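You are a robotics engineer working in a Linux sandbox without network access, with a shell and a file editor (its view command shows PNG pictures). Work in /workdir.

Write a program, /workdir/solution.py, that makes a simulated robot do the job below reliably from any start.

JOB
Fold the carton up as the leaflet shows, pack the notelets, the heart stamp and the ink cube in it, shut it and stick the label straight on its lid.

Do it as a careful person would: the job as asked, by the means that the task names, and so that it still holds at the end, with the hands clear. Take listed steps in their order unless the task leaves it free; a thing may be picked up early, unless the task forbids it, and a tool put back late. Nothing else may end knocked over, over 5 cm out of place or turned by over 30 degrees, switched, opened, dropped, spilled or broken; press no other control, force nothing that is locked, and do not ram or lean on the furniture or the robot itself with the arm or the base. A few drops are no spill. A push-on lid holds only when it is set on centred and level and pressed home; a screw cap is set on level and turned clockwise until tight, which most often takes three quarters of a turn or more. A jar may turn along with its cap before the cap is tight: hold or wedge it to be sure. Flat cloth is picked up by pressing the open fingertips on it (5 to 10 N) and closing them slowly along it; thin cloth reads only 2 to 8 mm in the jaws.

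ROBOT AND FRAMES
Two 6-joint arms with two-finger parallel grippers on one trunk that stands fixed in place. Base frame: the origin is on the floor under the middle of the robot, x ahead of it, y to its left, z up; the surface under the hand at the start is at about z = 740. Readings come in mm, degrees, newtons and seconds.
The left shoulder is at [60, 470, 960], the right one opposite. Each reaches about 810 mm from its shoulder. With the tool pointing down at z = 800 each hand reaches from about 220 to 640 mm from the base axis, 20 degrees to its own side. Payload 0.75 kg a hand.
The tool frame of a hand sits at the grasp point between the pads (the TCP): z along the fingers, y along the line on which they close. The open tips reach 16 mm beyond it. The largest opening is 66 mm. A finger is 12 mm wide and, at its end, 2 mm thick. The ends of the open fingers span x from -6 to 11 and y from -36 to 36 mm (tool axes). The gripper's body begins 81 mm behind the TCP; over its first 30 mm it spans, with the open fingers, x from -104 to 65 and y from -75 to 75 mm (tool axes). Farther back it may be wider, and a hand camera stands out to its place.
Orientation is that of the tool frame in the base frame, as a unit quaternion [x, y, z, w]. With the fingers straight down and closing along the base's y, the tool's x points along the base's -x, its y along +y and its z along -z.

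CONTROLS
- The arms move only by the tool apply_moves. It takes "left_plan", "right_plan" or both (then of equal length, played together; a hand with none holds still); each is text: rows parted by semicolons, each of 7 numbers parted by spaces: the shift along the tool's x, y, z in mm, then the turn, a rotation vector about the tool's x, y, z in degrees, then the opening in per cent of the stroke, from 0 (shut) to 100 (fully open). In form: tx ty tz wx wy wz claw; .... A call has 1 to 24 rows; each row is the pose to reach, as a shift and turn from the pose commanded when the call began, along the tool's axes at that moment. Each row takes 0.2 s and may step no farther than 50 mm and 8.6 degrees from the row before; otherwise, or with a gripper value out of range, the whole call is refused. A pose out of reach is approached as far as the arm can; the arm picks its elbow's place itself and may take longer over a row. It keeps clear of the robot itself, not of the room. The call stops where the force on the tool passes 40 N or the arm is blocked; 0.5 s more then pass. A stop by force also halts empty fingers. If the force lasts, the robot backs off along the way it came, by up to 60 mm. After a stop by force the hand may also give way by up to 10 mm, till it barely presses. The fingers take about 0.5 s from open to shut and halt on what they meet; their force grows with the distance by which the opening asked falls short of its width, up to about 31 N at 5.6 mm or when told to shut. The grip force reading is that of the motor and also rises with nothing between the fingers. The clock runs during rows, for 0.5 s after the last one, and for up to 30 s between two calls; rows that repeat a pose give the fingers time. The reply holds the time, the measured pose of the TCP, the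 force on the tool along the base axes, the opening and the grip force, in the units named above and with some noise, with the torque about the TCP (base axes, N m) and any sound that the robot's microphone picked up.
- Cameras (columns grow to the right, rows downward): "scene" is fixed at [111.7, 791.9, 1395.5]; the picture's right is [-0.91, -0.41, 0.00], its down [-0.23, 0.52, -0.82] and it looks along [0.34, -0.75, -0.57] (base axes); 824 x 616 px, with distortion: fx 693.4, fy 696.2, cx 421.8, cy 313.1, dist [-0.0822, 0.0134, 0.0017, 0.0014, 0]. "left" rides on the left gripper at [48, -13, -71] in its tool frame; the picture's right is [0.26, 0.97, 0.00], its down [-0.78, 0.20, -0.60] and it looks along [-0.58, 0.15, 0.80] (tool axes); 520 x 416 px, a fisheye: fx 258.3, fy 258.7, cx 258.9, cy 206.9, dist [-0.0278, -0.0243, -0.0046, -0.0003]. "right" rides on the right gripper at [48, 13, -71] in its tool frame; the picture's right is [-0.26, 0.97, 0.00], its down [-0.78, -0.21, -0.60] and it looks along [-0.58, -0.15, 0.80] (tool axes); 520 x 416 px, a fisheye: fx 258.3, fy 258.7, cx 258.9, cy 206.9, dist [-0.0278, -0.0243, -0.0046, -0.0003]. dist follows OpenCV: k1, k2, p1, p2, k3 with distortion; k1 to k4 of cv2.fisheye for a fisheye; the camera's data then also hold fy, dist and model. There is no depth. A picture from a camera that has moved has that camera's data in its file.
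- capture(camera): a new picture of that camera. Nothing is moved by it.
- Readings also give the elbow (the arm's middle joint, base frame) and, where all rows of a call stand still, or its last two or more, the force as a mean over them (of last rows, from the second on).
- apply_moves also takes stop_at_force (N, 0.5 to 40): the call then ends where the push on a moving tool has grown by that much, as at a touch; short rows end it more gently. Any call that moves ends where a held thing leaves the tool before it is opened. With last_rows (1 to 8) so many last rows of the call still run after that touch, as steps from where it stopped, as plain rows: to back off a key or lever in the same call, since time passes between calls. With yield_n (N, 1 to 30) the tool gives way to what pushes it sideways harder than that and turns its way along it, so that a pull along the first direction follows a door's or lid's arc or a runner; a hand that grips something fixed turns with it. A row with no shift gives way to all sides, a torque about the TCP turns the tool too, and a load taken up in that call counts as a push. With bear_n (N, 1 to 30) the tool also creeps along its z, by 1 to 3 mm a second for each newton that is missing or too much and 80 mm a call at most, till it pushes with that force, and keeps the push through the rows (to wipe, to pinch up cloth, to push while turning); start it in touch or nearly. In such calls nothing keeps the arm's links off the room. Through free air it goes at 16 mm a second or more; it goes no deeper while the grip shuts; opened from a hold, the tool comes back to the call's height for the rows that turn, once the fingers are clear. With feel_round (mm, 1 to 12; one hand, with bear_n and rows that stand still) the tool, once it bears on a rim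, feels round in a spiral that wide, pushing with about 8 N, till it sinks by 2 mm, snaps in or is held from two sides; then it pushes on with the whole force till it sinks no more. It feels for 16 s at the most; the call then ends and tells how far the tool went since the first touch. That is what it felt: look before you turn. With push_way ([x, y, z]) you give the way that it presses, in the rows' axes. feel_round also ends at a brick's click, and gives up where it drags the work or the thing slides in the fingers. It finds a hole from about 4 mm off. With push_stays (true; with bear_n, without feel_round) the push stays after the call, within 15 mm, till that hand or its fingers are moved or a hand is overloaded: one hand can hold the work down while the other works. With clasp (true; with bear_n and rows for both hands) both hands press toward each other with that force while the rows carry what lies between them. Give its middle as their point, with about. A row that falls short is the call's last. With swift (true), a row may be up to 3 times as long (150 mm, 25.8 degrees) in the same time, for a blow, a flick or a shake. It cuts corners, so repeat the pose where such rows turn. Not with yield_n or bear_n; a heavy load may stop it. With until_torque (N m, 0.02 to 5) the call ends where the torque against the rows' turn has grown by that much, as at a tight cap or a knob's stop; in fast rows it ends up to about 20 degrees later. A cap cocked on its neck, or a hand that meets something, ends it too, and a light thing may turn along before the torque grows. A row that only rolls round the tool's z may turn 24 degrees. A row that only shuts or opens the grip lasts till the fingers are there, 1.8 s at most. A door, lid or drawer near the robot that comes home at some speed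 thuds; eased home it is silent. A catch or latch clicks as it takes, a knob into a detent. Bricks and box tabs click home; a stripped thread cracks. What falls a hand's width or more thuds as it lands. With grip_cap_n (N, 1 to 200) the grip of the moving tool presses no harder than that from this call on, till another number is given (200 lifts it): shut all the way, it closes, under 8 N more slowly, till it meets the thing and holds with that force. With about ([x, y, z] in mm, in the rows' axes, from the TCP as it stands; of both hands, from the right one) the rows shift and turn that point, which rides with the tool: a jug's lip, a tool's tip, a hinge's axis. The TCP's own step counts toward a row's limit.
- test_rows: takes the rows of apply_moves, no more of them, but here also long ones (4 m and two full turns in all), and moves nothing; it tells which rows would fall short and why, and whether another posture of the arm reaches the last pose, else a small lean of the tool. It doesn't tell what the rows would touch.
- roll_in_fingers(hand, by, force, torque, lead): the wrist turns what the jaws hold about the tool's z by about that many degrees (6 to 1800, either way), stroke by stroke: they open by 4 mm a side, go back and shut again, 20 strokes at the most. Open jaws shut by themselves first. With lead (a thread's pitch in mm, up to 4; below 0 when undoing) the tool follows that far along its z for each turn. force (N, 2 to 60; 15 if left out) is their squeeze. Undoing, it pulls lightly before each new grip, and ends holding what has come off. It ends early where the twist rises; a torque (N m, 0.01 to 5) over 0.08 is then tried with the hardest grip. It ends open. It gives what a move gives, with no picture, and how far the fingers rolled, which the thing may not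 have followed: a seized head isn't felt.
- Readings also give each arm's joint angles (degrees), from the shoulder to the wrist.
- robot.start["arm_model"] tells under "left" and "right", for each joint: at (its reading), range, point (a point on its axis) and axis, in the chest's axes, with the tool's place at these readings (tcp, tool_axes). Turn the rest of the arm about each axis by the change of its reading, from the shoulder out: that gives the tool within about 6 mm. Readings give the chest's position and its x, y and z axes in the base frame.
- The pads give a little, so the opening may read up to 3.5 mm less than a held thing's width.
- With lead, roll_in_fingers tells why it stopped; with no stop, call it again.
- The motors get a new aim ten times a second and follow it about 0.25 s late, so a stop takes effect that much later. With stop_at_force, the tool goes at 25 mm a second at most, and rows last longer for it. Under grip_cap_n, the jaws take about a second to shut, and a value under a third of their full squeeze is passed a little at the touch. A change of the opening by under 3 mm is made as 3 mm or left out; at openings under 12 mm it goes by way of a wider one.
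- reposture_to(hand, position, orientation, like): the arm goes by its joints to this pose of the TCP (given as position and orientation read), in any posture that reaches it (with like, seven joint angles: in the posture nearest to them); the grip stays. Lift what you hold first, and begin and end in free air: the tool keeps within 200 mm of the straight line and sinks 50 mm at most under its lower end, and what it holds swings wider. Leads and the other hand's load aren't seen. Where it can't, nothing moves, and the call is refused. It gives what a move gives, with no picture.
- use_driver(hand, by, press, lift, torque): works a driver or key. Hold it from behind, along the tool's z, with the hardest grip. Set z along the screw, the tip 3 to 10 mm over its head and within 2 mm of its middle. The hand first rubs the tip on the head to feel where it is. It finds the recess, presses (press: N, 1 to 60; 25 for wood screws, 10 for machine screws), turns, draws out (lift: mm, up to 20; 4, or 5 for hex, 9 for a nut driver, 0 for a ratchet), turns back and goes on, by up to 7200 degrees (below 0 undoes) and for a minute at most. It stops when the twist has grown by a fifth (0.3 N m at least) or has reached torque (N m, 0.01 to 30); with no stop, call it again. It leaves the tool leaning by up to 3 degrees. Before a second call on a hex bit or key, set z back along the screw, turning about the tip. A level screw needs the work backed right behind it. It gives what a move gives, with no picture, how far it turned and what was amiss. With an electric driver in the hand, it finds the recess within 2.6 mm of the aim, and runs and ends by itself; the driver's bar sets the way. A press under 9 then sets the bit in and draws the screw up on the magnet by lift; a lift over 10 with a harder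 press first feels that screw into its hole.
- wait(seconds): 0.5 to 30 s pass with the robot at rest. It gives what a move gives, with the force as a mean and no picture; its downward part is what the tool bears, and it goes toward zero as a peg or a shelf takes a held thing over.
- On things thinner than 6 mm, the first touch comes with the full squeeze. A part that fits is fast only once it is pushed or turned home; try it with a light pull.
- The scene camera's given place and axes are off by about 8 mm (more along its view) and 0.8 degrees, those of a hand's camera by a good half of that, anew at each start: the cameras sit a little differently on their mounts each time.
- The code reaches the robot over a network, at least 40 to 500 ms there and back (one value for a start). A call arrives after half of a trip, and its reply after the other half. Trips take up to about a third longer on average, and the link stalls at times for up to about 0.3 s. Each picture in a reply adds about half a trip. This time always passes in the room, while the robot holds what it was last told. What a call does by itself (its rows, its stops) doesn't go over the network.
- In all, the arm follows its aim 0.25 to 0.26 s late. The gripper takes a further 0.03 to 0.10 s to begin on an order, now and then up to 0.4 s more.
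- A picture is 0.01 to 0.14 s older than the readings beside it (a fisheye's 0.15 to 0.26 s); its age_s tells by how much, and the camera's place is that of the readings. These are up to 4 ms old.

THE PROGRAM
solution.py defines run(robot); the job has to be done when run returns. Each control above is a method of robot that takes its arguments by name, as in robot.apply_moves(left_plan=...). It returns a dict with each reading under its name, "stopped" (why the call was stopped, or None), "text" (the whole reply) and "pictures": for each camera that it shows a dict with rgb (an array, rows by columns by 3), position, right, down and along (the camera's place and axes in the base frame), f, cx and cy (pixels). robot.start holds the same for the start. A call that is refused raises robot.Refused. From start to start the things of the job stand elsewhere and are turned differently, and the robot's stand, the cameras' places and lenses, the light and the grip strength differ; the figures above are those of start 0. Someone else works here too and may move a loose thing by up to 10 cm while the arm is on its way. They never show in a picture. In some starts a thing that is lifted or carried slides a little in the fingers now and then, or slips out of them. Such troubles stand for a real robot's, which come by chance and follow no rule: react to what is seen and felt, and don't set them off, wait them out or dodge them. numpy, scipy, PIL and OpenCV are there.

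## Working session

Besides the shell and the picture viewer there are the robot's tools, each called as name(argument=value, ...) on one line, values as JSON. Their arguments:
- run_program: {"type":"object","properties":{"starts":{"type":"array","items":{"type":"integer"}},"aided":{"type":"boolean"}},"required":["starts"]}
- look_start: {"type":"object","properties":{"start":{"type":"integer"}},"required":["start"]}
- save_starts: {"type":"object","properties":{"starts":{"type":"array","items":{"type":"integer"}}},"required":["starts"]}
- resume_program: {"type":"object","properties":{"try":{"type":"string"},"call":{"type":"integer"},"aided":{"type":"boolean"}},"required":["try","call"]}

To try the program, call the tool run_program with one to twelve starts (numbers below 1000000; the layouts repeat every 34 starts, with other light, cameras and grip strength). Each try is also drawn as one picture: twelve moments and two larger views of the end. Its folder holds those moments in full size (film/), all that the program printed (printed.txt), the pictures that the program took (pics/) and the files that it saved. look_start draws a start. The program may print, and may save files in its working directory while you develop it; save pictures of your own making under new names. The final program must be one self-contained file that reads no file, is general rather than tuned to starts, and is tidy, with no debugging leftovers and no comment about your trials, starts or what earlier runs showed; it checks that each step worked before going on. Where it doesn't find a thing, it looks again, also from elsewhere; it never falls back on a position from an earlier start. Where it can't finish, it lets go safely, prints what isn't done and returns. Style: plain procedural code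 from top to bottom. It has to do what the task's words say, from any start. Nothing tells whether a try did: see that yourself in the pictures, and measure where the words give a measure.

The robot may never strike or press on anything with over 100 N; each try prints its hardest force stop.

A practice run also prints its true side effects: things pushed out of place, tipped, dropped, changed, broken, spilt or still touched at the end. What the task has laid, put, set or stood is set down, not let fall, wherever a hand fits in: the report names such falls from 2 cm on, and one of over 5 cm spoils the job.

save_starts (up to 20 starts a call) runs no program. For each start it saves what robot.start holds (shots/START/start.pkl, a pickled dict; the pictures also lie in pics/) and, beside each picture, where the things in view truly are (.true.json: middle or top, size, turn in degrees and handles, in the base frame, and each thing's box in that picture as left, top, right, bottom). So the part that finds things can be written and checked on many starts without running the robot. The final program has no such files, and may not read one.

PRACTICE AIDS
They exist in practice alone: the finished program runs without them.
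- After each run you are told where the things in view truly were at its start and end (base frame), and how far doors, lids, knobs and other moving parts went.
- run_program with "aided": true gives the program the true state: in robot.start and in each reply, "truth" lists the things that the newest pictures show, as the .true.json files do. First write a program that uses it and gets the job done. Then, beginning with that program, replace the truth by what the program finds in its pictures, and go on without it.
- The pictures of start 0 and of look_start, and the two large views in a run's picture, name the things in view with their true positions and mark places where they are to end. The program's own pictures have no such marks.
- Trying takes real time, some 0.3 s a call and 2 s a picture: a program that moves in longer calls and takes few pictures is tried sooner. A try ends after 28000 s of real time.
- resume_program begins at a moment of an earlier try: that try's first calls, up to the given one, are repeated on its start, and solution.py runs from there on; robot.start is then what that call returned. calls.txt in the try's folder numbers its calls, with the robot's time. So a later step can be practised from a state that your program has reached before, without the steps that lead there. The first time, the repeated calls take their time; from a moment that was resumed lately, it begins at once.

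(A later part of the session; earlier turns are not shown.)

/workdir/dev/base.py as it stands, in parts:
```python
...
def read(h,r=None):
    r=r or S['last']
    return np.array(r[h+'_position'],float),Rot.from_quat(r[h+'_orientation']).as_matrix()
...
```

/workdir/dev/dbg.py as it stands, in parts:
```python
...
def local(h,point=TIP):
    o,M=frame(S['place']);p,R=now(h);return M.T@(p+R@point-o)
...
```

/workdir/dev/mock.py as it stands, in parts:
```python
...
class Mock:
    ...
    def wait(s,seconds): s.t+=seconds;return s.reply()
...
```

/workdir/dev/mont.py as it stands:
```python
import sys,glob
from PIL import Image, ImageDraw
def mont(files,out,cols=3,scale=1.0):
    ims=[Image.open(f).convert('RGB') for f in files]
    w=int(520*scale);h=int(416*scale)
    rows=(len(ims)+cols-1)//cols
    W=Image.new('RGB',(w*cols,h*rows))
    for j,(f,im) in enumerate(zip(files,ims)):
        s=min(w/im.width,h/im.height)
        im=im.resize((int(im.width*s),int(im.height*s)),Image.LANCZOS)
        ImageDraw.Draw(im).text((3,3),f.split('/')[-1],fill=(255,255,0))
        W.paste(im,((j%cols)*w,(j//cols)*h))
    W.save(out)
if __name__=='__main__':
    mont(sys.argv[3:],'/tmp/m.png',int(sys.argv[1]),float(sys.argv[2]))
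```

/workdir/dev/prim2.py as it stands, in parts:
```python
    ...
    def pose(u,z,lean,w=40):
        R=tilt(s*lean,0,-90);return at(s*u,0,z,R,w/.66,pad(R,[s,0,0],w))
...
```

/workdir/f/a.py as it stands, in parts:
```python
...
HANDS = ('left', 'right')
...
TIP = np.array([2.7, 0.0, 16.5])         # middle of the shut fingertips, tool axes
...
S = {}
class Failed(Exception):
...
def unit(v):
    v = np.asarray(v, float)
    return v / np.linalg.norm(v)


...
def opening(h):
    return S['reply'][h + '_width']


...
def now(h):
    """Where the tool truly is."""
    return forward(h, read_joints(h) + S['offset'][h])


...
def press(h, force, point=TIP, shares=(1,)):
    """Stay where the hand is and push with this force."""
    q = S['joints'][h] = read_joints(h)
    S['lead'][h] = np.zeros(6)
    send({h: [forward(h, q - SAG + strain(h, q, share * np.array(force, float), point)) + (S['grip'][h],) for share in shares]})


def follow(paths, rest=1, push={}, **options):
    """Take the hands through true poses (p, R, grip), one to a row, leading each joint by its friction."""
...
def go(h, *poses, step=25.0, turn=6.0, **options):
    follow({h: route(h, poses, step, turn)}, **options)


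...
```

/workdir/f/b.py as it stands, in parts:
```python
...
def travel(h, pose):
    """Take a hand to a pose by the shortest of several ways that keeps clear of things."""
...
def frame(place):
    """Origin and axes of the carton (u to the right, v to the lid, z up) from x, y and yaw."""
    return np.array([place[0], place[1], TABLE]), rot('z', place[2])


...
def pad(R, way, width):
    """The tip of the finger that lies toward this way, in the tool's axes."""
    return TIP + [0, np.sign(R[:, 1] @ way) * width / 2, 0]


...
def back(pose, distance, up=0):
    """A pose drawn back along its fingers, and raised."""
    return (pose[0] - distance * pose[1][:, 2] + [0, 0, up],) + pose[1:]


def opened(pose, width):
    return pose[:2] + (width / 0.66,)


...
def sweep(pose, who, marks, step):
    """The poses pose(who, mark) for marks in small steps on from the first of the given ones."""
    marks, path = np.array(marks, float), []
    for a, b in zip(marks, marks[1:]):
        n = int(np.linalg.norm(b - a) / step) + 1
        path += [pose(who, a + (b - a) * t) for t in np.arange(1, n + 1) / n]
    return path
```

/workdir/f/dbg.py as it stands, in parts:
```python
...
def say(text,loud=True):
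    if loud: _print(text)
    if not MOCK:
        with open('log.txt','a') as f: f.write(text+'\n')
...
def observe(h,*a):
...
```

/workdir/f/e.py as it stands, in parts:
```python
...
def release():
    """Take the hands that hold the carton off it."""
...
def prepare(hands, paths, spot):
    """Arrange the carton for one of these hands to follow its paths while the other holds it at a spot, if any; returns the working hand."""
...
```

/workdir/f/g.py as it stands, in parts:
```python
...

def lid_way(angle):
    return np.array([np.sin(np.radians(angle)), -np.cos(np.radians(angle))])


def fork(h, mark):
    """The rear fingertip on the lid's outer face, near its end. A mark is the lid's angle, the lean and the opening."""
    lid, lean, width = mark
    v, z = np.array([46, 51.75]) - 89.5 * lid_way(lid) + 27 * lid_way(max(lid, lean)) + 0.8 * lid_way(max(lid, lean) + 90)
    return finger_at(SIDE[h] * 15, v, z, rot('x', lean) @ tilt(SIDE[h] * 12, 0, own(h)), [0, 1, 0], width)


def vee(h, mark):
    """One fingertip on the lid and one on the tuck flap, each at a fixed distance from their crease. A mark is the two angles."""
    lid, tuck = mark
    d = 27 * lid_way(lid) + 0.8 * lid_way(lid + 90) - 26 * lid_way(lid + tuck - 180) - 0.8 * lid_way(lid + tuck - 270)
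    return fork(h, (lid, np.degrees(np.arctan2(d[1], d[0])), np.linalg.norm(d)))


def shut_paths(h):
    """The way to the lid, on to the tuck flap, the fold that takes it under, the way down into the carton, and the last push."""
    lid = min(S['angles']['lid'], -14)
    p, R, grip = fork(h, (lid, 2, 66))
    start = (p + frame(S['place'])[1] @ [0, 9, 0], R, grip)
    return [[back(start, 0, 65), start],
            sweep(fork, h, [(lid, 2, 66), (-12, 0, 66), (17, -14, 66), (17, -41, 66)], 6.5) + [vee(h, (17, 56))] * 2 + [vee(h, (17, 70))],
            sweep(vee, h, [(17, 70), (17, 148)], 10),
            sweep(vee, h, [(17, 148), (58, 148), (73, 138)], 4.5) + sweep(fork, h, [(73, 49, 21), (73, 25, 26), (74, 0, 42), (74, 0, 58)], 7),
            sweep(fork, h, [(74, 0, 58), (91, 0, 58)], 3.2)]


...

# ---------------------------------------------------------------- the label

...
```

resume_program(try="066_start65", call=735, aided=true)

```text
start 65: the program ran to its end; ended at 1541 s after 162 calls; force stops 0; side effects: none; picture: runs/071_start65/film.png
truly, at the start (base frame, mm): carton middle [363.0, 65.0, 741.0], turned -106.0 degrees; notelets middle [319.0, -191.0, 756.0], turned -67.0 degrees; carton inside top [367.0, 64.0, 742.0], turned -106.0 degrees; heart stamp middle [408.0, -171.0, 758.0], turned -78.0 degrees; ink cube middle [479.0, -131.0, 757.0], turned -65.0 degrees; label middle [402.0, 399.0, 815.0], turned -60.0 degrees; gift box parts board middle [400.0, -164.0, 744.0], turned -71.0 degrees; carton left outer wall middle [390.0, 163.0, 741.0], turned to -0.0 degrees (shut 90.0, open 0.0); carton left wall top middle [397.0, 189.0, 741.0], turned to -0.0 degrees (shut 90.0, open 0.0); carton left inner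 wall middle [405.0, 215.0, 741.0], turned to -0.0 degrees (shut 90.0, open 0.0); carton left front ear middle [321.0, 173.0, 741.0], turned to -0.0 degrees (shut 90.0, open 0.0); carton right inner wall middle [322.0, -84.0, 741.0], turned to -0.0 degrees (shut 90.0, open 0.0); carton left back ear middle [455.0, 136.0, 741.0], turned to 0.0 degrees (shut 90.0, open 0.0); carton right wall top middle [329.0, -58.0, 741.0], turned to -0.0 degrees (shut 90.0, open 0.0); carton front wall middle [295.0, 84.0, 741.0], turned to -0.0 degrees (shut 90.0, open 0.0); carton right back ear middle [405.0, -43.0, 741.0], turned to 0.0 degrees (shut 90.0, open 0.0)
truly, at the end (base frame, mm): carton middle [276.0, -4.0, 741.0], turned -84.0 degrees; carton inside top [280.0, -4.0, 742.0], turned -84.0 degrees; label middle [283.0, -28.0, 803.0], turned -85.0 degrees; label feeder middle [443.0, 423.0, 777.0], turned -60.0 degrees; gift box parts board middle [400.0, -164.0, 743.0], turned -71.0 degrees; carton right wall top middle [284.0, -78.0, 791.0], turned to 88.2 degrees (shut 90.0, open 0.0); carton left wall top middle [268.0, 69.0, 791.0], turned to 84.2 degrees (shut 90.0, open 0.0); carton right lid wing middle [279.0, -73.0, 785.0], turned to 88.3 degrees (shut 90.0, open 0.0); carton left lid wing middle [265.0, 63.0, 785.0], turned to 88.3 degrees (shut 90.0, open 0.0); carton right outer wall middle [284.0, -80.0, 766.0], turned to 89.5 degrees (shut 90.0, open 0.0); carton left outer wall middle [268.0, 71.0, 766.0], turned to 89.5 degrees (shut 90.0, open 0.0); carton lid middle [277.0, -4.0, 802.0], turned to 74.6 degrees (shut 90.0, open 0.0); carton tuck flap middle [233.0, -9.0, 791.0], turned to 101.1 degrees (shut 90.0, open 0.0); carton back wall middle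 [321.0, 0.0, 766.0], turned to 91.3 degrees (shut 90.0, open 0.0); carton front wall middle [230.0, -9.0, 766.0], turned to 89.2 degrees (shut 90.0, open 0.0)
truly, parts that move: carton left outer wall turns from 90 (shut) to 0 (open) degrees: -0 at the start, -0 to 89.7 on the way, 89.5 at the end; carton left wall top turns from 90 (shut) to 0 (open) degrees: -0 at the start, -0 to 85.3 on the way, 84.2 at the end; carton left inner wall turns from 90 (shut) to 0 (open) degrees: -0 at the start, -0 to 95.3 on the way, 95 at the end; carton left front ear turns from 90 (shut) to 0 (open) degrees: -0 at the start, -0 to 89.4 on the way, 89.4 at the end; carton right inner wall turns from 90 (shut) to 0 (open) degrees: -0 at the start, -0 to 91.9 on the way, 91 at the end; carton left back ear turns from 90 (shut) to 0 (open) degrees: 0 at the start, 0 to 89.4 on the way, 89.4 at the end; carton right wall top turns from 90 (shut) to 0 (open) degrees: -0 at the start, -0 to 89.3 on the way, 88.2 at the end; carton front wall turns from 90 (shut) to 0 (open) degrees: -0 at the start, -0 to 89.7 on the way, 89.2 at the end
#19 shut_lid call 735 t 0
   drag [340.  28. -72.] -> [368.  40. -72.] l:side cost 3
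 [739] r q0.83 [341  28 -72] e[ 0.1 -0.2 -0.1] li -42/-41
 [749] l q0.82 [368  43 -72] e[-1.2 -0.1 -0.5] li -42/nan
 [752] l q0.81 [368  43 -72] e[-1.6 -0.1 -0.3] li -41/-41
 [758] l q0.84 [367  47 -73] e[-1.3 -0.4 -0.7] li -41/-41
 [775] l q0.69 [348  39 -71] e[-0.1  0.1 -1. ] li 72/nan
Trouble: the lid does not stay shut
 [784] l q0.70 [347  39 -71] e[-0.7 -0.1 -0.6] li 78/73 tu 89/102 lo 97/90
#20 stick_label call 784 t 1381
   spot label 0.89 e[ 1.5 -1.4  0.2]
   spot label 0.82 e[ 0.5 -1.2  0.2]
 [804] r q0.70 [349  39 -70] e[ 0.6 -0.4 -0.2] li 90/73 tu 90/102 rfe 82/89
   in hand (55, 0, 180) None 0.36
#21 smooth_label call 820 t 1436
 [822] r q0.82 [353  43 -69] e[ 0.6 -0.2  0.2] li 90/74 tu 90/102 rfe 81/89
 [848] l q0.73 [316  15 -77] e[-0.1  1.1  0.1] li 90/74 lo 97/90 rfe 81/89
Trouble: the label is not seen on the lid
 [859] l q0.63 [315  15 -78] e[-1.3  1.3 -1.1] li 90/74 tu 88/101 lo 98/90
 [861] l q0.63 [315  15 -78] e[-1.3  1.3 -1.1] li 90/74 tu 88/101 lo 98/90
 [887] r q0.80 [276  -6 -84] e[-0.6 -1.1  0.2] tu 88/101 ro 97/90
The label sits 11 degrees askew.
end call 897 t 1541
```

```bash
/workdir/f/lg 071_start65 760 840 | grep -v "visit, travel"
```

```text
 760 shut_lid, go l-13.9 80.7 91.2 e 1.1 -2.1 0.3 w65.7 g0 f 0. -0. 3. r75. -6.8 36.5 e 0.2 -0.3 -0. w5.7 g20 f 0. -1. 3. li=-41 tu=63
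 761 shut_lid l-16.9 12. 123.2 e-1.9 0.8 -2.4 w44.8 g0 f11. -8. -1. r75. -6.9 36.5 e 0.2 -0.4 -0. w5.7 g21 f-0. -0. 3. tu=71 li=18
 762 shut_lid l-24.2 34.7 104.3 e-9.2 14.2 -7.8 w14.4 g0 f 7. -9. -2. r74.9 -7. 36.5 e 0.1 -0.5 -0. w5.7 g21 f-1. 0. 3. tu=160 li=6
 763 shut_lid l-21.6 23.6 104.8 e-6.6 3.2 -7.3 w14.4 g2 f 6. -4. -3. r75.2 -7. 36.4 e 0.4 -0.5 -0.1 w5.7 g20 f-1. -1. 5. tu=159 li=17
 764 shut_lid, release, press l-21.5 23.5 105. e-6.5 3.1 -7.1 w14.4 g2 f 6. -4. -3. r75.2 -6.9 36.5 e0. 0.1 0.1 w5.7 g20 f-1. -0. -2. tu=159 li=17
 765 shut_lid, release l-17.6 17.9 110.4 e-2.6 -2.5 -1.7 w14.4 g0 f 3. -2. -2. r112.7 -23.6 78.5 e1.9 2.4 1.2 w36.9 g0 f 6. 10. -4. tu=158 li=4
 767 shut_lid l-16. -31.4 69.3 e-1. 11.4 -0.4 w42.9 g1 f-3. 6. 2. li=66 tu=112 li=95
 768 shut_lid l-18.1 -39.9 66.1 e-3.1 3. -3.7 w57.8 g1 f 6. -8. -2. li=69 tu=104 li=95
 769 shut_lid l-20.7 -44.9 50.5 e-5.7 0.6 -1. w57.8 g0 f-4. 6. 14. li=91 tu=96 li=95
 770 shut_lid, wait l-20.3 -44.8 50.5 e-5.3 0.7 -1. w57.8 g0 f-3. 6. 13. li=91 tu=96 li=95
 771 shut_lid, press l-19.2 -44.9 50.6 e 1.1 -0. 0.1 w57.8 g0 f 1. -0. -2. li=91 tu=96 li=95
 772 shut_lid l-18. -44.4 109.7 e 1.2 0.5 -1. w57.8 g0 f 0. -0. -5. li=73 tu=102 li=95
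 775 l q0.69 348 39 -71 e-0.1 0.1 -1. li 72/nan
Trouble: the lid does not stay shut
 776 back_off, press li=95
 777 back_off li=95
 778 back_off, go li=73 tu=102
 779 back_off, press li=73 tu=102
 780 back_off li=73 tu=102
 781 back_off, go li=95
 784 l q0.70 347 39 -71 e-0.7 -0.1 -0.6 li 78/73 tu 89/102 lo 97/90
#20 stick_label call 784 t 1381
 785 peel_label, view_thing, travel li=73 tu=102
 top label 403.5 397.6 815.5 300.2 0.89 787 true {centre: 402.0, 399.0, 815.0, yaw: -60.0, tilt: 0}
 spot label 0.89 e 1.5 -1.4 0.2
 788 stick_label, peel_label, travel l-312.7 141.9 121.9 e 0.8 -0.4 2.9 w29.6 g0 f 5. -3. -2. li=73 tu=102
 top label 402.5 397.8 815.5 300. 0.82 790 true {centre: 402.0, 399.0, 815.0, yaw: -60.0, tilt: 0}
 spot label 0.82 e 0.5 -1.2 0.2
 791 stick_label, peel_label, go l-314.9 142.7 77.8 e-0.2 -0.7 1. w29.6 g0 f 0. -2. 4. li=73 tu=102
 792 stick_label, peel_label, settle l-313. 144.1 77.9 e1.7 0.7 1.1 w29.6 g0 f-1. -0. 2. li=73 tu=102
 793 stick_label, peel_label, settle l-316.4 142.3 75.7 e-1.7 -1.1 -1.2 w29.6 g0 f-0. -0. 3. li=73 tu=102
 794 stick_label, peel_label, settle l-315.2 143.4 76.6 e-0.5 0. -0.2 w29.6 g0 f-4. 2. 2. li=73 tu=102
 795 stick_label, peel_label, go l-316.7 158.9 88.7 e 1. -0.2 1.9 w30.0 g0 f-1. 1. -4. li=73 tu=102
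 796 stick_label, peel_label l-317.9 147.7 77.9 e-2.6 0.6 -0.4 w0.4 g33 f1. 0. 2. li=73 tu=102
 797 stick_label, peel_label, go li=73 tu=102
 799 stick_label, travel l 20.2 -2.1 131.9 e-1.9 -4.2 -5.4 w0.4 g33 f-4. 10. 0. r200.9 52.8 114.6 e0.9 2.8 4.4 w65.7 g0 f-7. -4. -0. li=73 tu=102
 804 r q0.70 349 39 -70 e 0.6 -0.4 -0.2 li 90/73 tu 90/102 rfe 82/89
 top label 46.5 0.5 0. 233.8 0.36 806 true {centre: 365.0, 20.0, 851.0, yaw: -72.0, tilt: 57}
 in hand (55, 0, 180) None 0.36
 top label 585.8 23.4 815.5 115.1 0.44 808 true {centre: 365.0, 20.0, 851.0, yaw: -72.0, tilt: 57}
 no label 0.44 808
 top label 668.2 196.7 815.5 140.3 0.48 810 true {centre: 365.0, 20.0, 851.0, yaw: -72.0, tilt: 57}
 no label 0.48 810
 811 stick_label, go l19.5 1.7 97.3 e-2.5 -0.6 -4.9 w0.4 g33 f-1. 2. 3. li=73 tu=102
 812 stick_label, settle l 23. 2.2 100.7 e 1. -0.1 -1.5 w0.4 g34 f 0. -1. -4. li=73 tu=102
 813 stick_label, settle l19.6 3.5 99.2 e-2.4 1.1 -3. w0.4 g33 f 5. -11. -2. li=73 tu=102
 814 stick_label, settle l 21.9 2.1 103.5 e-0.1 -0.2 1.3 w0.4 g33 f-1. 1. -4. li=73 tu=102
 815 stick_label l 20.3 -16.7 60.2 e-1.7 1.8 3.2 w0.4 g33 f1. 0. 8. li=91 tu=93
 816 stick_label l 19.8 -10.9 60.8 e-2.2 -1.9 -3. w24.3 g0 f 3. -9. -4. li=88 tu=93
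 817 stick_label, go l22. -5.9 57.1 e-0. -0.2 2. w24.3 g0 f-7. 10. 3. li=84 tu=95
 818 stick_label l 21.2 -12.5 53.3 e-0.8 3.1 -0.3 w44.1 g0 f 9. -10. 5. li=91 tu=94
 819 stick_label, go l 20.6 -16. 58.3 e-1.4 -0.4 -3.3 w44.1 g0 f 1. -3. -5. li=84 tu=95
 820 stick_label, go l 21. -15.9 90.3 e-1. -0.3 -3.3 w44.1 g0 f 1. -2. -4. li=74 tu=102
#21 smooth_label call 820 t 1436
 822 r q0.82 353 43 -69 e 0.6 -0.2 0.2 li 90/74 tu 90/102 rfe 81/89
 823 smooth_label, travel l19.4 27.1 76.4 e-2.7 -0.8 -3.8 w12.9 g0 f 7. -13. -2. li=74 tu=102
 824 smooth_label, go l20.4 26. 53.1 e-1.6 -2. 2.1 w13.3 g0 f 0. -1. 4. li=88 tu=94
 825 smooth_label l20.6 26.1 51.3 e-1.4 -1.9 1.3 w13.3 g1 f 1. -3. 12. li=92 tu=93
 826 smooth_label, go l19.3 17.2 51.3 e-2.7 3.2 0.9 w12.9 g0 f 4. -6. 8. li=91 tu=93
 827 smooth_label l19.3 17.2 51.3 e-2.7 3.2 1.9 w12.9 g0 f 4. -6. 12. li=91 tu=93
 828 smooth_label, go l19. 2.9 52.8 e-3. 2.9 2.9 w12.9 g0 f 2. -0. 5. li=89 tu=94
 829 smooth_label l19.1 3. 51.1 e-2.9 3. 2.2 w12.9 g0 f 1. 0. 14. li=91 tu=94
 830 smooth_label, go l 21.2 -12.6 50.7 e-0.8 1.4 1.4 w12.5 g0 f 1. -2. 8. li=91 tu=94
 831 smooth_label l 21. -12.5 50.7 e-1. 1.5 2.4 w12.5 g0 f 2. -1. 13. li=91 tu=94
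 832 smooth_label, go l 20. -27.1 50.7 e-2. 0.9 1.9 w12.5 g0 f 2. -4. 9. li=91 tu=93
 833 smooth_label l 20. -27.1 50.6 e-2. 0.9 2.8 w12.5 g0 f-3. 6. 13. li=91 tu=94
 834 smooth_label, go l19.9 28.2 52.9 e-2.1 0.2 1.9 w37.6 g1 f 0. -0. 7. li=79 tu=98 li=95
 835 smooth_label l20. 28.2 52.1 e-2. 0.2 2. w37.6 g0 f 1. -3. 13. li=84 tu=95 li=95
 836 smooth_label, go l20.1 17.9 51.9 e-1.9 3.9 1.5 w38.0 g1 f-1. 1. 9. li=88 tu=94 li=95
 837 smooth_label l20.1 18. 52. e-1.9 4. 2.5 w38.0 g1 f 3. -3. 13. li=88 tu=94 li=95
 838 smooth_label, go l20. 3.9 53.4 e-2. 3.9 3.5 w37.2 g0 f1. 1. 8. li=85 tu=95
 839 smooth_label l20. 4. 52.1 e-2. 4. 3.2 w37.2 g0 f 1. -1. 13. li=91 tu=95
 840 smooth_label, go l20.1 -8.5 51.8 e-1.9 5.5 2.5 w36.9 g0 f-1. 2. 8. li=91 tu=94
```

```bash
cd /workdir/f; python3 - <<'E'
g=open('g.py').read()
old=g[g.index("def shut_paths(h):"):g.index("# ---------------------------------------------------------------- the label")]
new='''def width_for(h, tuck):
    """The opening that gives the tuck flap this angle, with the fingertips where they have come to lie on the card."""
    R = frame(S['place'])[1].T @ now(h)[1]
    rear, front = [local(h, pad(R, [0, way, 0], opening(h) - 1.6))[1:] - [46, 51.75] for way in (1, -1)]
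    a, b = 89.5 - np.linalg.norm(rear), np.linalg.norm(front - 89.5 * unit(rear))
    return np.sqrt(a * a + b * b + 2 * a * b * np.cos(np.radians(tuck))) + 1.6


def shut_paths(h):
    """The way to the lid, on to the tuck flap, the fold that takes it under, the way down into the carton, and the last push."""
    lid = min(S['angles']['lid'], -14)
    p, R, grip = fork(h, (lid, 2, 66))
    start = (p + frame(S['place'])[1] @ [0, 9, 0], R, grip)
    return [[back(start, 0, 65), start],
            sweep(fork, h, [(lid, 2, 66), (-12, 0, 66), (17, -14, 66), (17, -41, 66)], 6.5) + [vee(h, (17, 56))] * 2 + [vee(h, (17, 70))],
            sweep(vee, h, [(17, 70), (17, 100)], 11), sweep(vee, h, [(17, TUCKED), (72, TUCKED)], 4.5),
            sweep(fork, h, [(72, 40, 30), (73, 20, 34), (74, 0, 44), (74, 0, 58)], 7), sweep(fork, h, [(74, 0, 58), (91, 0, 58)], 3.2)]


def shut_lid():
    """Fold the tuck flap under between the fingers, lead it in behind the front wall and press the lid down."""
    if S['angles']['lid'] < 15:
        S['unsure'] = {'lid': (-55, 15)}
        h = prepare(HANDS, lambda h: [sum(shut_paths(h), [])[::2]], on_side)
        observe(h)
        behind, upright, under, down, out, home = shut_paths(h)
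        S['unsure'], bear = {'lid': (-55, 92)}, {h: ([0, 0, -3], TIP)}
        travel(h, behind[0])
        go(h, behind[1], step=18, rest=0)
        follow({h: upright}, rest=0)
        follow({h: under}, push=bear)
        for _ in range(3):
            if opening(h) > width_for(h, TUCKED - 5):
                follow({h: [opened(vee(h, (17, TUCKED)), min(width_for(h, TUCKED), opening(h) - 3) - 0.5)]}, push=bear, rest=2)
        S['angles'].update(lid=17, tuck=TUCKED)
        release()
        follow({h: [pose[:2] + (S['grip'][h],) for pose in down]}, push=bear, rest=0)
        follow({h: out}, push=bear, rest=0)
        follow({h: home}, push={h: ([0, 0, -6], TIP)}, rest=2)
        wait(6)
        S['angles'].update(lid=90, tuck=90)
        press(h, [0, 0, 2])
        follow({h: [back(now(h), 0, z) + (S['grip'][h],) for z in (5, 12, 30, 60)]}, rest=0)
        observe(h)
    if S['angles']['lid'] < 77:
        raise Failed('the lid does not stay shut')
    S['angles'].update(lid=90, tuck=90)


'''
g=g.replace(old,new)
g=g.replace('''def lid_way(angle):''','''TUCKED = 118   # far enough for the tuck flap to pass the front wall, with spring left in it to hold the lid


def lid_way(angle):''')
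open('g.py','w').write(g)
E
cat >> dbg.py <<'E'
_width_for=width_for
def width_for(h,t):
    r=_width_for(h,t);say('   width for %d: %.1f now %.1f'%(t,r,opening(h)),False);return r
E
./b "HIGH=140;TROUBLES[1]=1;RESUME=('066_start65',19)"; cd /workdir; python3 dev/mont.py 3 1 $(ls runs/071_start65/pics/*.png | sed -n '6,11p'); ls runs/071_start65/pics/*.png runs/071_start65/top*
```

```text
runs/071_start65/pics/794_right.png
runs/071_start65/pics/798_right.png
runs/071_start65/pics/808_left.png
runs/071_start65/pics/811_left.png
runs/071_start65/pics/817_left.png
runs/071_start65/pics/835_left.png
runs/071_start65/pics/844_left.png
runs/071_start65/pics/847_left.png
runs/071_start65/pics/850_left.png
runs/071_start65/pics/861_right.png
runs/071_start65/pics/864_right.png
runs/071_start65/pics/866_right.png
runs/071_start65/pics/868_left.png
runs/071_start65/pics/870_right.png
runs/071_start65/pics/883_right.png
runs/071_start65/pics/909_left.png
runs/071_start65/pics/911_left.png
runs/071_start65/pics/920_left.png
runs/071_start65/pics/922_left.png
runs/071_start65/pics/949_right.png
runs/071_start65/pics/951_right.png
runs/071_start65/top_787_lab.pkl
runs/071_start65/top_790_lab.pkl
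runs/071_start65/top_806_lab.pkl
runs/071_start65/top_808_lab.pkl
runs/071_start65/top_810_lab.pkl
runs/071_start65/top_850_lab.pkl
runs/071_start65/top_889_lab.pkl
```

resume_program(try="066_start65", call=735, aided=true)

```text
start 65: the program ran to its end; ended at 1354 s after 35 calls; force stops 0; side effects: none; picture: runs/072_start65/film.png
truly, at the start (base frame, mm): carton middle [363.0, 65.0, 741.0], turned -106.0 degrees; notelets middle [319.0, -191.0, 756.0], turned -67.0 degrees; carton inside top [367.0, 64.0, 742.0], turned -106.0 degrees; heart stamp middle [408.0, -171.0, 758.0], turned -78.0 degrees; ink cube middle [479.0, -131.0, 757.0], turned -65.0 degrees; label middle [402.0, 399.0, 815.0], turned -60.0 degrees; gift box parts board middle [400.0, -164.0, 744.0], turned -71.0 degrees; carton left outer wall middle [390.0, 163.0, 741.0], turned to -0.0 degrees (shut 90.0, open 0.0); carton left wall top middle [397.0, 189.0, 741.0], turned to -0.0 degrees (shut 90.0, open 0.0); carton left inner wall middle [405.0, 215.0, 741.0], turned to -0.0 degrees (shut 90.0, open 0.0); carton left front ear middle [321.0, 173.0, 741.0], turned to -0.0 degrees (shut 90.0, open 0.0); carton right inner wall middle [322.0, -84.0, 741.0], turned to -0.0 degrees (shut 90.0, open 0.0); carton left back ear middle [455.0, 136.0, 741.0], turned to 0.0 degrees (shut 90.0, open 0.0); carton right wall top middle [329.0, -58.0, 741.0], turned to -0.0 degrees (shut 90.0, open 0.0); carton front wall middle [295.0, 84.0, 741.0], turned to -0.0 degrees (shut 90.0, open 0.0); carton right back ear middle [405.0, -43.0, 741.0], turned to 0.0 degrees (shut 90.0, open 0.0)
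truly, at the end (base frame, mm): carton middle [352.0, 43.0, 741.0], turned -63.0 degrees; notelets middle [339.0, 64.0, 751.0], turned -63.0 degrees; heart stamp middle [337.0, 9.0, 753.0], turned -62.0 degrees; label middle [402.0, 399.0, 815.0], turned -60.0 degrees; carton left lid wing middle [318.0, 102.0, 802.0], turned to 87.7 degrees (shut 90.0, open 0.0); carton left wall top middle [319.0, 108.0, 791.0], turned to 84.8 degrees (shut 90.0, open 0.0); gift box parts board middle [400.0, -164.0, 743.0], turned -71.0 degrees; carton right lid wing middle [380.0, -20.0, 802.0], turned to 87.7 degrees (shut 90.0, open 0.0); carton right wall top middle [385.0, -23.0, 791.0], turned to 87.8 degrees (shut 90.0, open 0.0); carton left outer wall middle [318.0, 110.0, 766.0], turned to 89.5 degrees (shut 90.0, open 0.0); carton right outer wall middle [386.0, -25.0, 766.0], turned to 89.5 degrees (shut 90.0, open 0.0); carton lid middle [359.0, 46.0, 816.0], turned to 54.7 degrees (shut 90.0, open 0.0); carton tuck flap middle [307.0, 20.0, 835.0], turned to 51.3 degrees (shut 90.0, open 0.0); carton back wall middle [393.0, 63.0, 766.0], turned to 91.3 degrees (shut 90.0, open 0.0); carton front wall middle [311.0, 22.0, 766.0], turned to 90.8 degrees (shut 90.0, open 0.0); label feeder middle [443.0, 423.0, 777.0], turned -60.0 degrees
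truly, parts that move: carton left outer wall turns from 90 (shut) to 0 (open) degrees: -0 at the start, -0 to 89.5 on the way, 89.5 at the end; carton left wall top turns from 90 (shut) to 0 (open) degrees: -0 at the start, -0 to 85 on the way, 84.8 at the end; carton left inner wall turns from 90 (shut) to 0 (open) degrees: -0 at the start, -0 to 94.4 on the way, 94.4 at the end; carton left front ear turns from 90 (shut) to 0 (open) degrees: -0 at the start, -0 to 89.4 on the way, 89.4 at the end; carton right inner wall turns from 90 (shut) to 0 (open) degrees: -0 at the start, -0 to 92 on the way, 91.3 at the end; carton left back ear turns from 90 (shut) to 0 (open) degrees: 0 at the start, 0 to 89.4 on the way, 89.4 at the end; carton right wall top turns from 90 (shut) to 0 (open) degrees: -0 at the start, -0 to 88.8 on the way, 87.8 at the end; carton front wall turns from 90 (shut) to 0 (open) degrees: -0 at the start, -0 to 91.6 on the way, 90.8 at the end
#19 shut_lid call 735 t 0
 [739] l q0.84 [339  28 -72] e[-1.7 -0.  -0. ] li -41/-41
 [745] l q0.87 [340  31 -73] e[-1.3 -0.3 -0.8] li -41/-41
   NOTE 754 stopped stopped in row 3 (left hand): the held thing left the tool; the commanded pose is now the measured one
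   NOTE 754 stopped in row 3 (left hand) the held thing left the tool; the commanded pose is now the measured one
   NOTE 757 stopped stopped in row 5 (left hand): the held thing left the tool; the commanded pose is now the measured one
   NOTE 757 stopped in row 5 (left hand) the held thing left the tool; the commanded pose is now the measured one
 [770] l q0.61 [352  43 -63] e[ 0.1 -0.1 -0.1] li 56/nan lbe 81/89
Trouble: the lid does not stay shut
end call 770 t 1353
```

```bash
/workdir/f/lg 072_start65 760 900 | grep -v "visit, travel"
```

```text
 760 shut_lid, release l-14.5 11.6 123.3 e 0.5 -3.1 7.7 w17.9 g0 f-4. 2. 2. r111.8 -26.9 78.7 e0.2 0.2 2.5 w36.9 g0 f 6. 9. -5. tu=65 li=34
 762 shut_lid l-16.9 -25.9 59.3 e-1.9 -1.7 -3.4 w17.9 g0 f-1. 0. 4. tu=64 li=80 li=94
 763 shut_lid l-18.3 -41.6 65.8 e-3.3 1.3 -4. w57.8 g1 f 4. -6. -0. tu=64 li=78 li=94
 764 shut_lid l-18.3 -44.5 53.9 e-3.3 1. 2.5 w57.8 g0 f-2. 6. 19. tu=41 li=87 li=94
 765 shut_lid, wait l-17.7 -44.4 53.8 e-2.7 1.1 2.4 w57.8 g0 f-2. 5. 17. tu=38 li=88 li=94
 766 shut_lid, press l-17.5 -44.4 54.1 e0.2 0. 0.3 w57.8 g0 f 3. -5. -0. tu=40 li=87 li=94
 767 shut_lid l-18.4 -42.5 116.6 e-0.9 1.9 2.5 w57.8 g0 f 2. 0. -5. tu=51 li=55 li=94
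 770 l q0.61 352 43 -63 e 0.1 -0.1 -0.1 li 56/nan lbe 81/89
Trouble: the lid does not stay shut
end call 770 t 1353
```

```bash
cd /workdir/f; wc -l *.py; cat a.py
```

```text
   292 a.py
   220 b.py
   280 c.py
   162 d.py
   113 dbg.py
   326 e.py
    25 fake.py
   719 g.py
    17 off.py
    16 t1.py
    25 t10.py
    23 t11.py
    11 t12.py
     7 t13.py
    14 t2.py
    20 t3.py
    12 t4.py
    10 t5.py
    10 t6.py
    19 t7.py
    11 t8.py
    22 t9.py
    33 x1.py
    19 x2.py
  2406 total
import re
from functools import lru_cache
from itertools import product

import numpy as np
import cv2
from scipy.optimize import least_squares, minimize
from scipy.spatial import cKDTree
from scipy.spatial.distance import cdist
from scipy.spatial.transform import Rotation as Rot

HANDS = ('left', 'right')
SIDE = {'left': -1, 'right': 1}          # the sign of u on each hand's side of the carton
OTHER = {'left': 'right', 'right': 'left'}
JOINTS = [0, 1, 3, 4, 5, 6]
UPPER_ARM, FOREARM, HAND, ELBOW = 305.9, 300.0, 200.0, 11.2   # three lengths, and the elbow's reading when it is straight
TABLE = 740.0
CARD = 1.5
DOWN = np.diag([-1.0, 1.0, -1.0])
TIP = np.array([2.7, 0.0, 16.5])         # middle of the shut fingertips, tool axes
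STICK = np.array([0.12, 0.72, 0.46, 0.16, 0.20, 0.19])   # degrees that a joint trails its command
SAG = np.array([0.0, 1.05, 0.48, -0.07, 0.0, 0.0])       # degrees that it hangs below its command
STIFF = np.array([43.0, 265.0, 227.0, 78.0, 37.0, 10.4])  # N m per radian
S = {}


class Failed(Exception):
    pass


# ---------------------------------------------------------------- geometry

def unit(v):
    v = np.asarray(v, float)
    return v / np.linalg.norm(v)


def rot(axis, deg):
    if isinstance(axis, str):
        axis = np.eye(3)['xyz'.index(axis)]
    return cv2.Rodrigues(unit(axis) * np.radians(deg))[0]


def from_vec(deg):
    return cv2.Rodrigues(np.radians(np.asarray(deg, float)))[0]


def to_vec(R):
    return Rot.from_matrix(R).as_rotvec(degrees=True)


def axes(z, y):
    """Tool axes with the fingers along z that close as nearly along y as they can."""
    z = unit(z)
    x = unit(np.cross(y, z))
    return np.column_stack([x, np.cross(z, x), z])


# ---------------------------------------------------------------- the arms

def forward(h, q, jacobian=False):
    m = S['model'][h]
    R, t, points, ways = np.eye(3), np.zeros(3), [], []
    for point, axis, turn in zip(m['point'], m['axis'], np.radians(q - m['at'])):
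        points.append(R @ point + t)
        ways.append(R @ axis)
        r = cv2.Rodrigues(axis * turn)[0]
        t = t + R @ (point - r @ point)
        R = R @ r
    p = R @ m['tcp'] + t
    if jacobian:
        return p, R @ m['axes'], np.vstack([np.cross(ways, p - np.array(points)).T, 100 * np.array(ways).T]), points
    return p, R @ m['axes']


def inverse(h, p, R, q):
    """Joint angles near q for a pose, and by how much they miss it."""
    q = np.array(q, float)
    for _ in range(40):
        p0, R0, J, _ = forward(h, q, True)
        miss = np.r_[p - p0, 100 * np.radians(to_vec(R @ R0.T))]
        if np.linalg.norm(miss) < 0.01:
            break
        step = np.linalg.solve(J.T @ J + np.eye(6), J.T @ miss)
        q += np.degrees(step) * 0.4 / max(0.4, abs(step).max())
    return q, np.linalg.norm(miss)


def next_joints(h, p, R, q):
    """Like inverse, for the next row of a path: near a straight wrist the forearm rolls little and the hand leans a bit instead."""
    start, q = q, np.array(q, float)
    for _ in range(25):
        p0, R0, J, _ = forward(h, q, True)
        J[:3] += np.cross(J[3:].T / 100, R0 @ TIP).T
        drag = 40 * max(0, 1 - abs(q[4] - S['offset'][h][4]) / 20)
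        J = np.vstack([J, np.eye(6)[3] * drag])
        miss = np.r_[p - p0 + (R - R0) @ TIP, 100 * np.radians(to_vec(R @ R0.T)), drag * np.radians(start[3] - q[3])]
        step = np.linalg.solve(J.T @ J + np.eye(6), J.T @ miss)
        q += np.degrees(step) * 0.4 / max(0.4, abs(step).max())
        if abs(step).max() < 1e-5:
            break
    return q, max(np.linalg.norm(miss[:3]), np.linalg.norm(miss[3:6]) / 14)


def margin(h, q):
    limits = S['model'][h]['range']
    return np.minimum(q - limits[:, 0], limits[:, 1] - q).min(-1)


def postures(h, p, R):
    """The joint angles of the usual posture for any array of poses, and the degrees (or millimetres of reach) to spare."""
    x, y, z = np.moveaxis(p - HAND * R[..., 2] - S['model'][h]['point'][1], -1, 0)
    heading, out = np.arctan2(y, x), np.hypot(x, y)
    span = np.hypot(out, z)
    upper = np.arctan2(z, out) + np.arccos(np.clip((span ** 2 + UPPER_ARM ** 2 - FOREARM ** 2) / (2 * UPPER_ARM * span), -1, 1))
    fore = np.arctan2(z - UPPER_ARM * np.sin(upper), out - UPPER_ARM * np.cos(upper))
    along = np.stack([np.cos(fore) * np.cos(heading), np.cos(fore) * np.sin(heading), np.sin(fore)], -1)
    across = np.stack([-np.sin(heading), np.cos(heading), 0 * heading], -1)
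    W = np.stack([along, across, np.cross(across, along)], -2) @ R
    roll, bend, spin = np.arctan2(W[..., 1, 2], W[..., 2, 2]), np.arccos(np.clip(W[..., 0, 2], -1, 1)), np.arctan2(W[..., 0, 1], -W[..., 0, 0])
    q = np.degrees(np.stack([SIDE[h] * heading, -upper, upper - fore, SIDE[h] * roll, bend, SIDE[h] * spin], -1))
    q += np.array([0, 90 - ELBOW, ELBOW, 0, 0, 0]) - S['offset'][h]
    return q, np.minimum(margin(h, q), UPPER_ARM + FOREARM - 3 - span)


def read_pose(h):
    r = S['reply']
    return np.array(r[h + '_position'], float), Rot.from_quat(r[h + '_orientation']).as_matrix()


def read_joints(h):
    return inverse(h, *read_pose(h), np.array(S['reply'][h + '_joint angles'])[JOINTS])[0]


def opening(h):
    return S['reply'][h + '_width']


def wait(seconds):
    S['reply'] = S['robot'].wait(seconds=seconds)


def now(h):
    """Where the tool truly is."""
    return forward(h, read_joints(h) + S['offset'][h])


def begin(robot):
    S.update(robot=robot, reply=robot.start, model={}, offset={}, mount={}, command={}, joints={}, lead={}, trim={}, grip={},
             adrift=set(HANDS), clicked=False, load={}, holds={}, packed=[],
             place=np.array([350.0, 0.0, -90.0]), angles=dict.fromkeys(NAMES[1:], 0.0), unsure={},
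             things={'stand': box((-20, 0, 633), 0, (400, 2000, 400))})
    S['given mount'] = {}
    chest = np.array(robot.start['chest position'])
    for h in HANDS:
        m = robot.start['arm_model'][h]
        S['model'][h] = dict(at=np.array(m['at'])[JOINTS], range=np.array(m['range'])[JOINTS],
                             point=np.array(m['point'])[JOINTS] + chest, axis=[unit(m['axis'][j]) for j in JOINTS],
                             tcp=m['tcp'] + chest, axes=Rot.from_matrix(np.transpose(m['tool_axes'])).as_matrix())
        p, R = read_pose(h)
        c, Rc = given_pose(robot.start['pictures'][h])
        S['mount'][h] = S['given mount'][h] = (R.T @ (c - p), R.T @ Rc)
        S['offset'][h] = np.zeros(6)
        S['command'][h] = (p, R)
        S['joints'][h] = read_joints(h)
        S['lead'][h] = np.zeros(6)
        S['trim'][h] = np.zeros(6)
        S['grip'][h] = 100.0


def aim(h):
    """The true pose that the hand was last sent to."""
    return forward(h, S['joints'][h] + S['offset'][h])


def restate(h):
    """Give a hand its commanded pose anew: after a stop the robot counts from where the hand is."""
    p, R = S['command'][h]
    S['reply'] = S['robot'].reposture_to(hand=h, position=list(p), orientation=list(Rot.from_matrix(R).as_quat()),
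                                         like=S['reply'][h + '_joint angles'])
    S['adrift'].discard(h)
    if S['reply']['stopped']:
        S['adrift'].update(HANDS)


def send(rows, **options):
    """Play rows of commanded poses (p, R, grip), for one hand or both."""
    while all(rows.values()):
        fine = {h: [S['command'][h] + (S['grip'][h],)] for h in rows}
        for row in zip(*rows.values()):
            count = max(len(between(fine[h][-1], pose, 49, 8.4, np.zeros(3))) for h, pose in zip(rows, row))
            for h, pose in zip(rows, row):
                fine[h] += between(fine[h][-1], pose, 49, 8.4, np.zeros(3), count)
        plans = {h + '_plan': '; '.join(' '.join('%.3f' % v for v in np.r_[R0.T @ (p - p0), to_vec(R0.T @ R), g]) for p, R, g in poses[:24])
                 for h, ((p0, R0, _), *poses) in fine.items()}
        S['reply'] = reply = S['robot'].apply_moves(**plans, **options)
        S['clicked'] |= 'click' in str(reply.get('heard'))
        stop = reply['stopped']
        done = int(re.search(r'row (\d+)', stop)[1]) if stop and 'row' in stop else 24
        for h, poses in fine.items():
            p, R, S['grip'][h] = poses[:done + 1][-1]
            S['command'][h], rows[h] = (p, R), poses[done + 1:]
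        if stop and 'left the tool' in stop:
            # Card that springs from between the fingers is no reason to end.
            S['adrift'].update(HANDS)
            for h in HANDS * 3:
                if h in S['adrift']:
                    restate(h)
        elif stop or any('out of reach' in key for key in reply):
            for h in HANDS:
                S['joints'][h], S['lead'][h] = read_joints(h), np.zeros(6)
                S['command'][h] = forward(h, S['joints'][h] - SAG)
            S['adrift'].update(HANDS)
            raise Failed(stop or 'a pose was out of reach')


def strain(h, q, force, point=TIP):
    """How far the joints' commands must lie ahead for a point of the tool to push with this force."""
    _, R, J, _ = forward(h, q + S['offset'][h], True)
    return np.degrees(J.T @ np.r_[force, np.cross(R @ point, force) / 100] / 1000 / STIFF)


def press(h, force, point=TIP, shares=(1,)):
    """Stay where the hand is and push with this force."""
    q = S['joints'][h] = read_joints(h)
    S['lead'][h] = np.zeros(6)
    send({h: [forward(h, q - SAG + strain(h, q, share * np.array(force, float), point)) + (S['grip'][h],) for share in shares]})


def follow(paths, rest=1, push={}, **options):
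    """Take the hands through true poses (p, R, grip), one to a row, leading each joint by its friction."""
    rows, ends = {}, {}
    count = max(map(len, paths.values())) + rest
    for h, path in paths.items():
        q, lead, rows[h] = S['joints'][h], S['lead'][h], []
        for p, R, g in path:
            new, miss = next_joints(h, p, R, q + S['offset'][h])
            new -= S['offset'][h]
            if miss > 1 or margin(h, new) < 1.2:
                raise Failed('the %s hand does not reach %s %s' % (h, np.round(p), np.round(new)))
            lead = np.clip(lead + 4 * (new - q), -STICK, STICK)
            q = new
            rows[h].append(forward(h, q + lead - SAG + S['trim'][h] + (strain(h, q, *push[h]) if h in push else 0)) + (g,))
        rows[h] += rows[h][-1:] * (count - len(path))
        ends[h] = q, lead
    for h in ends:
        S['joints'][h], S['lead'][h] = ends[h]
    send(rows, **options)


def between(a, b, step=25.0, turn=6.0, point=TIP, least=1):
    """Poses from a (left out) to b, with the given point of the tool on a straight line."""
    start, end = a[0] + a[1] @ point, b[0] + b[1] @ point
    w = to_vec(a[1].T @ b[1])
    n = int(max(least, np.ceil(np.linalg.norm(end - start) / step), np.ceil(np.linalg.norm(w) / turn)))
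    path = []
    for t in np.arange(1, n + 1) / n:
        R = a[1] @ from_vec(w * t)
        path.append((start + t * (end - start) - R @ point, R, b[2]))
    return path


def route(h, poses, step=25.0, turn=6.0):
    """Rows through the poses (p, R) or (p, R, grip), from where the hand was last sent."""
    path, last = [], aim(h) + (S['grip'][h],)
    for pose in poses:
        pose = (np.asarray(pose[0], float), pose[1], pose[2] if len(pose) > 2 else last[2])
        path += between(last, pose, step, turn)
        last = pose
    return path


def go(h, *poses, step=25.0, turn=6.0, **options):
    follow({h: route(h, poses, step, turn)}, **options)


def settle(h, within=0.8, tries=4):
    """In free air, nudge the joints until the fingertips are where they were sent."""
    for _ in range(tries):
        (p, R), (p0, R0) = aim(h), now(h)
        if np.linalg.norm(p + R @ TIP - p0 - R0 @ TIP) < within:
            break
        miss = S['joints'][h] - read_joints(h)
        lead = S['lead'][h].copy()
        for j in np.flatnonzero(abs(miss) > 0.04):
            if lead[j] * np.sign(miss[j]) < 0.9 * STICK[j]:
                lead[j] = np.sign(miss[j]) * STICK[j]
                S['trim'][h][j] *= 0.5
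            else:
                S['trim'][h][j] += 0.8 * miss[j]
        S['lead'][h] = lead
        send({h: [forward(h, S['joints'][h] + lead - SAG + S['trim'][h]) + (S['grip'][h],)] * 2})
```

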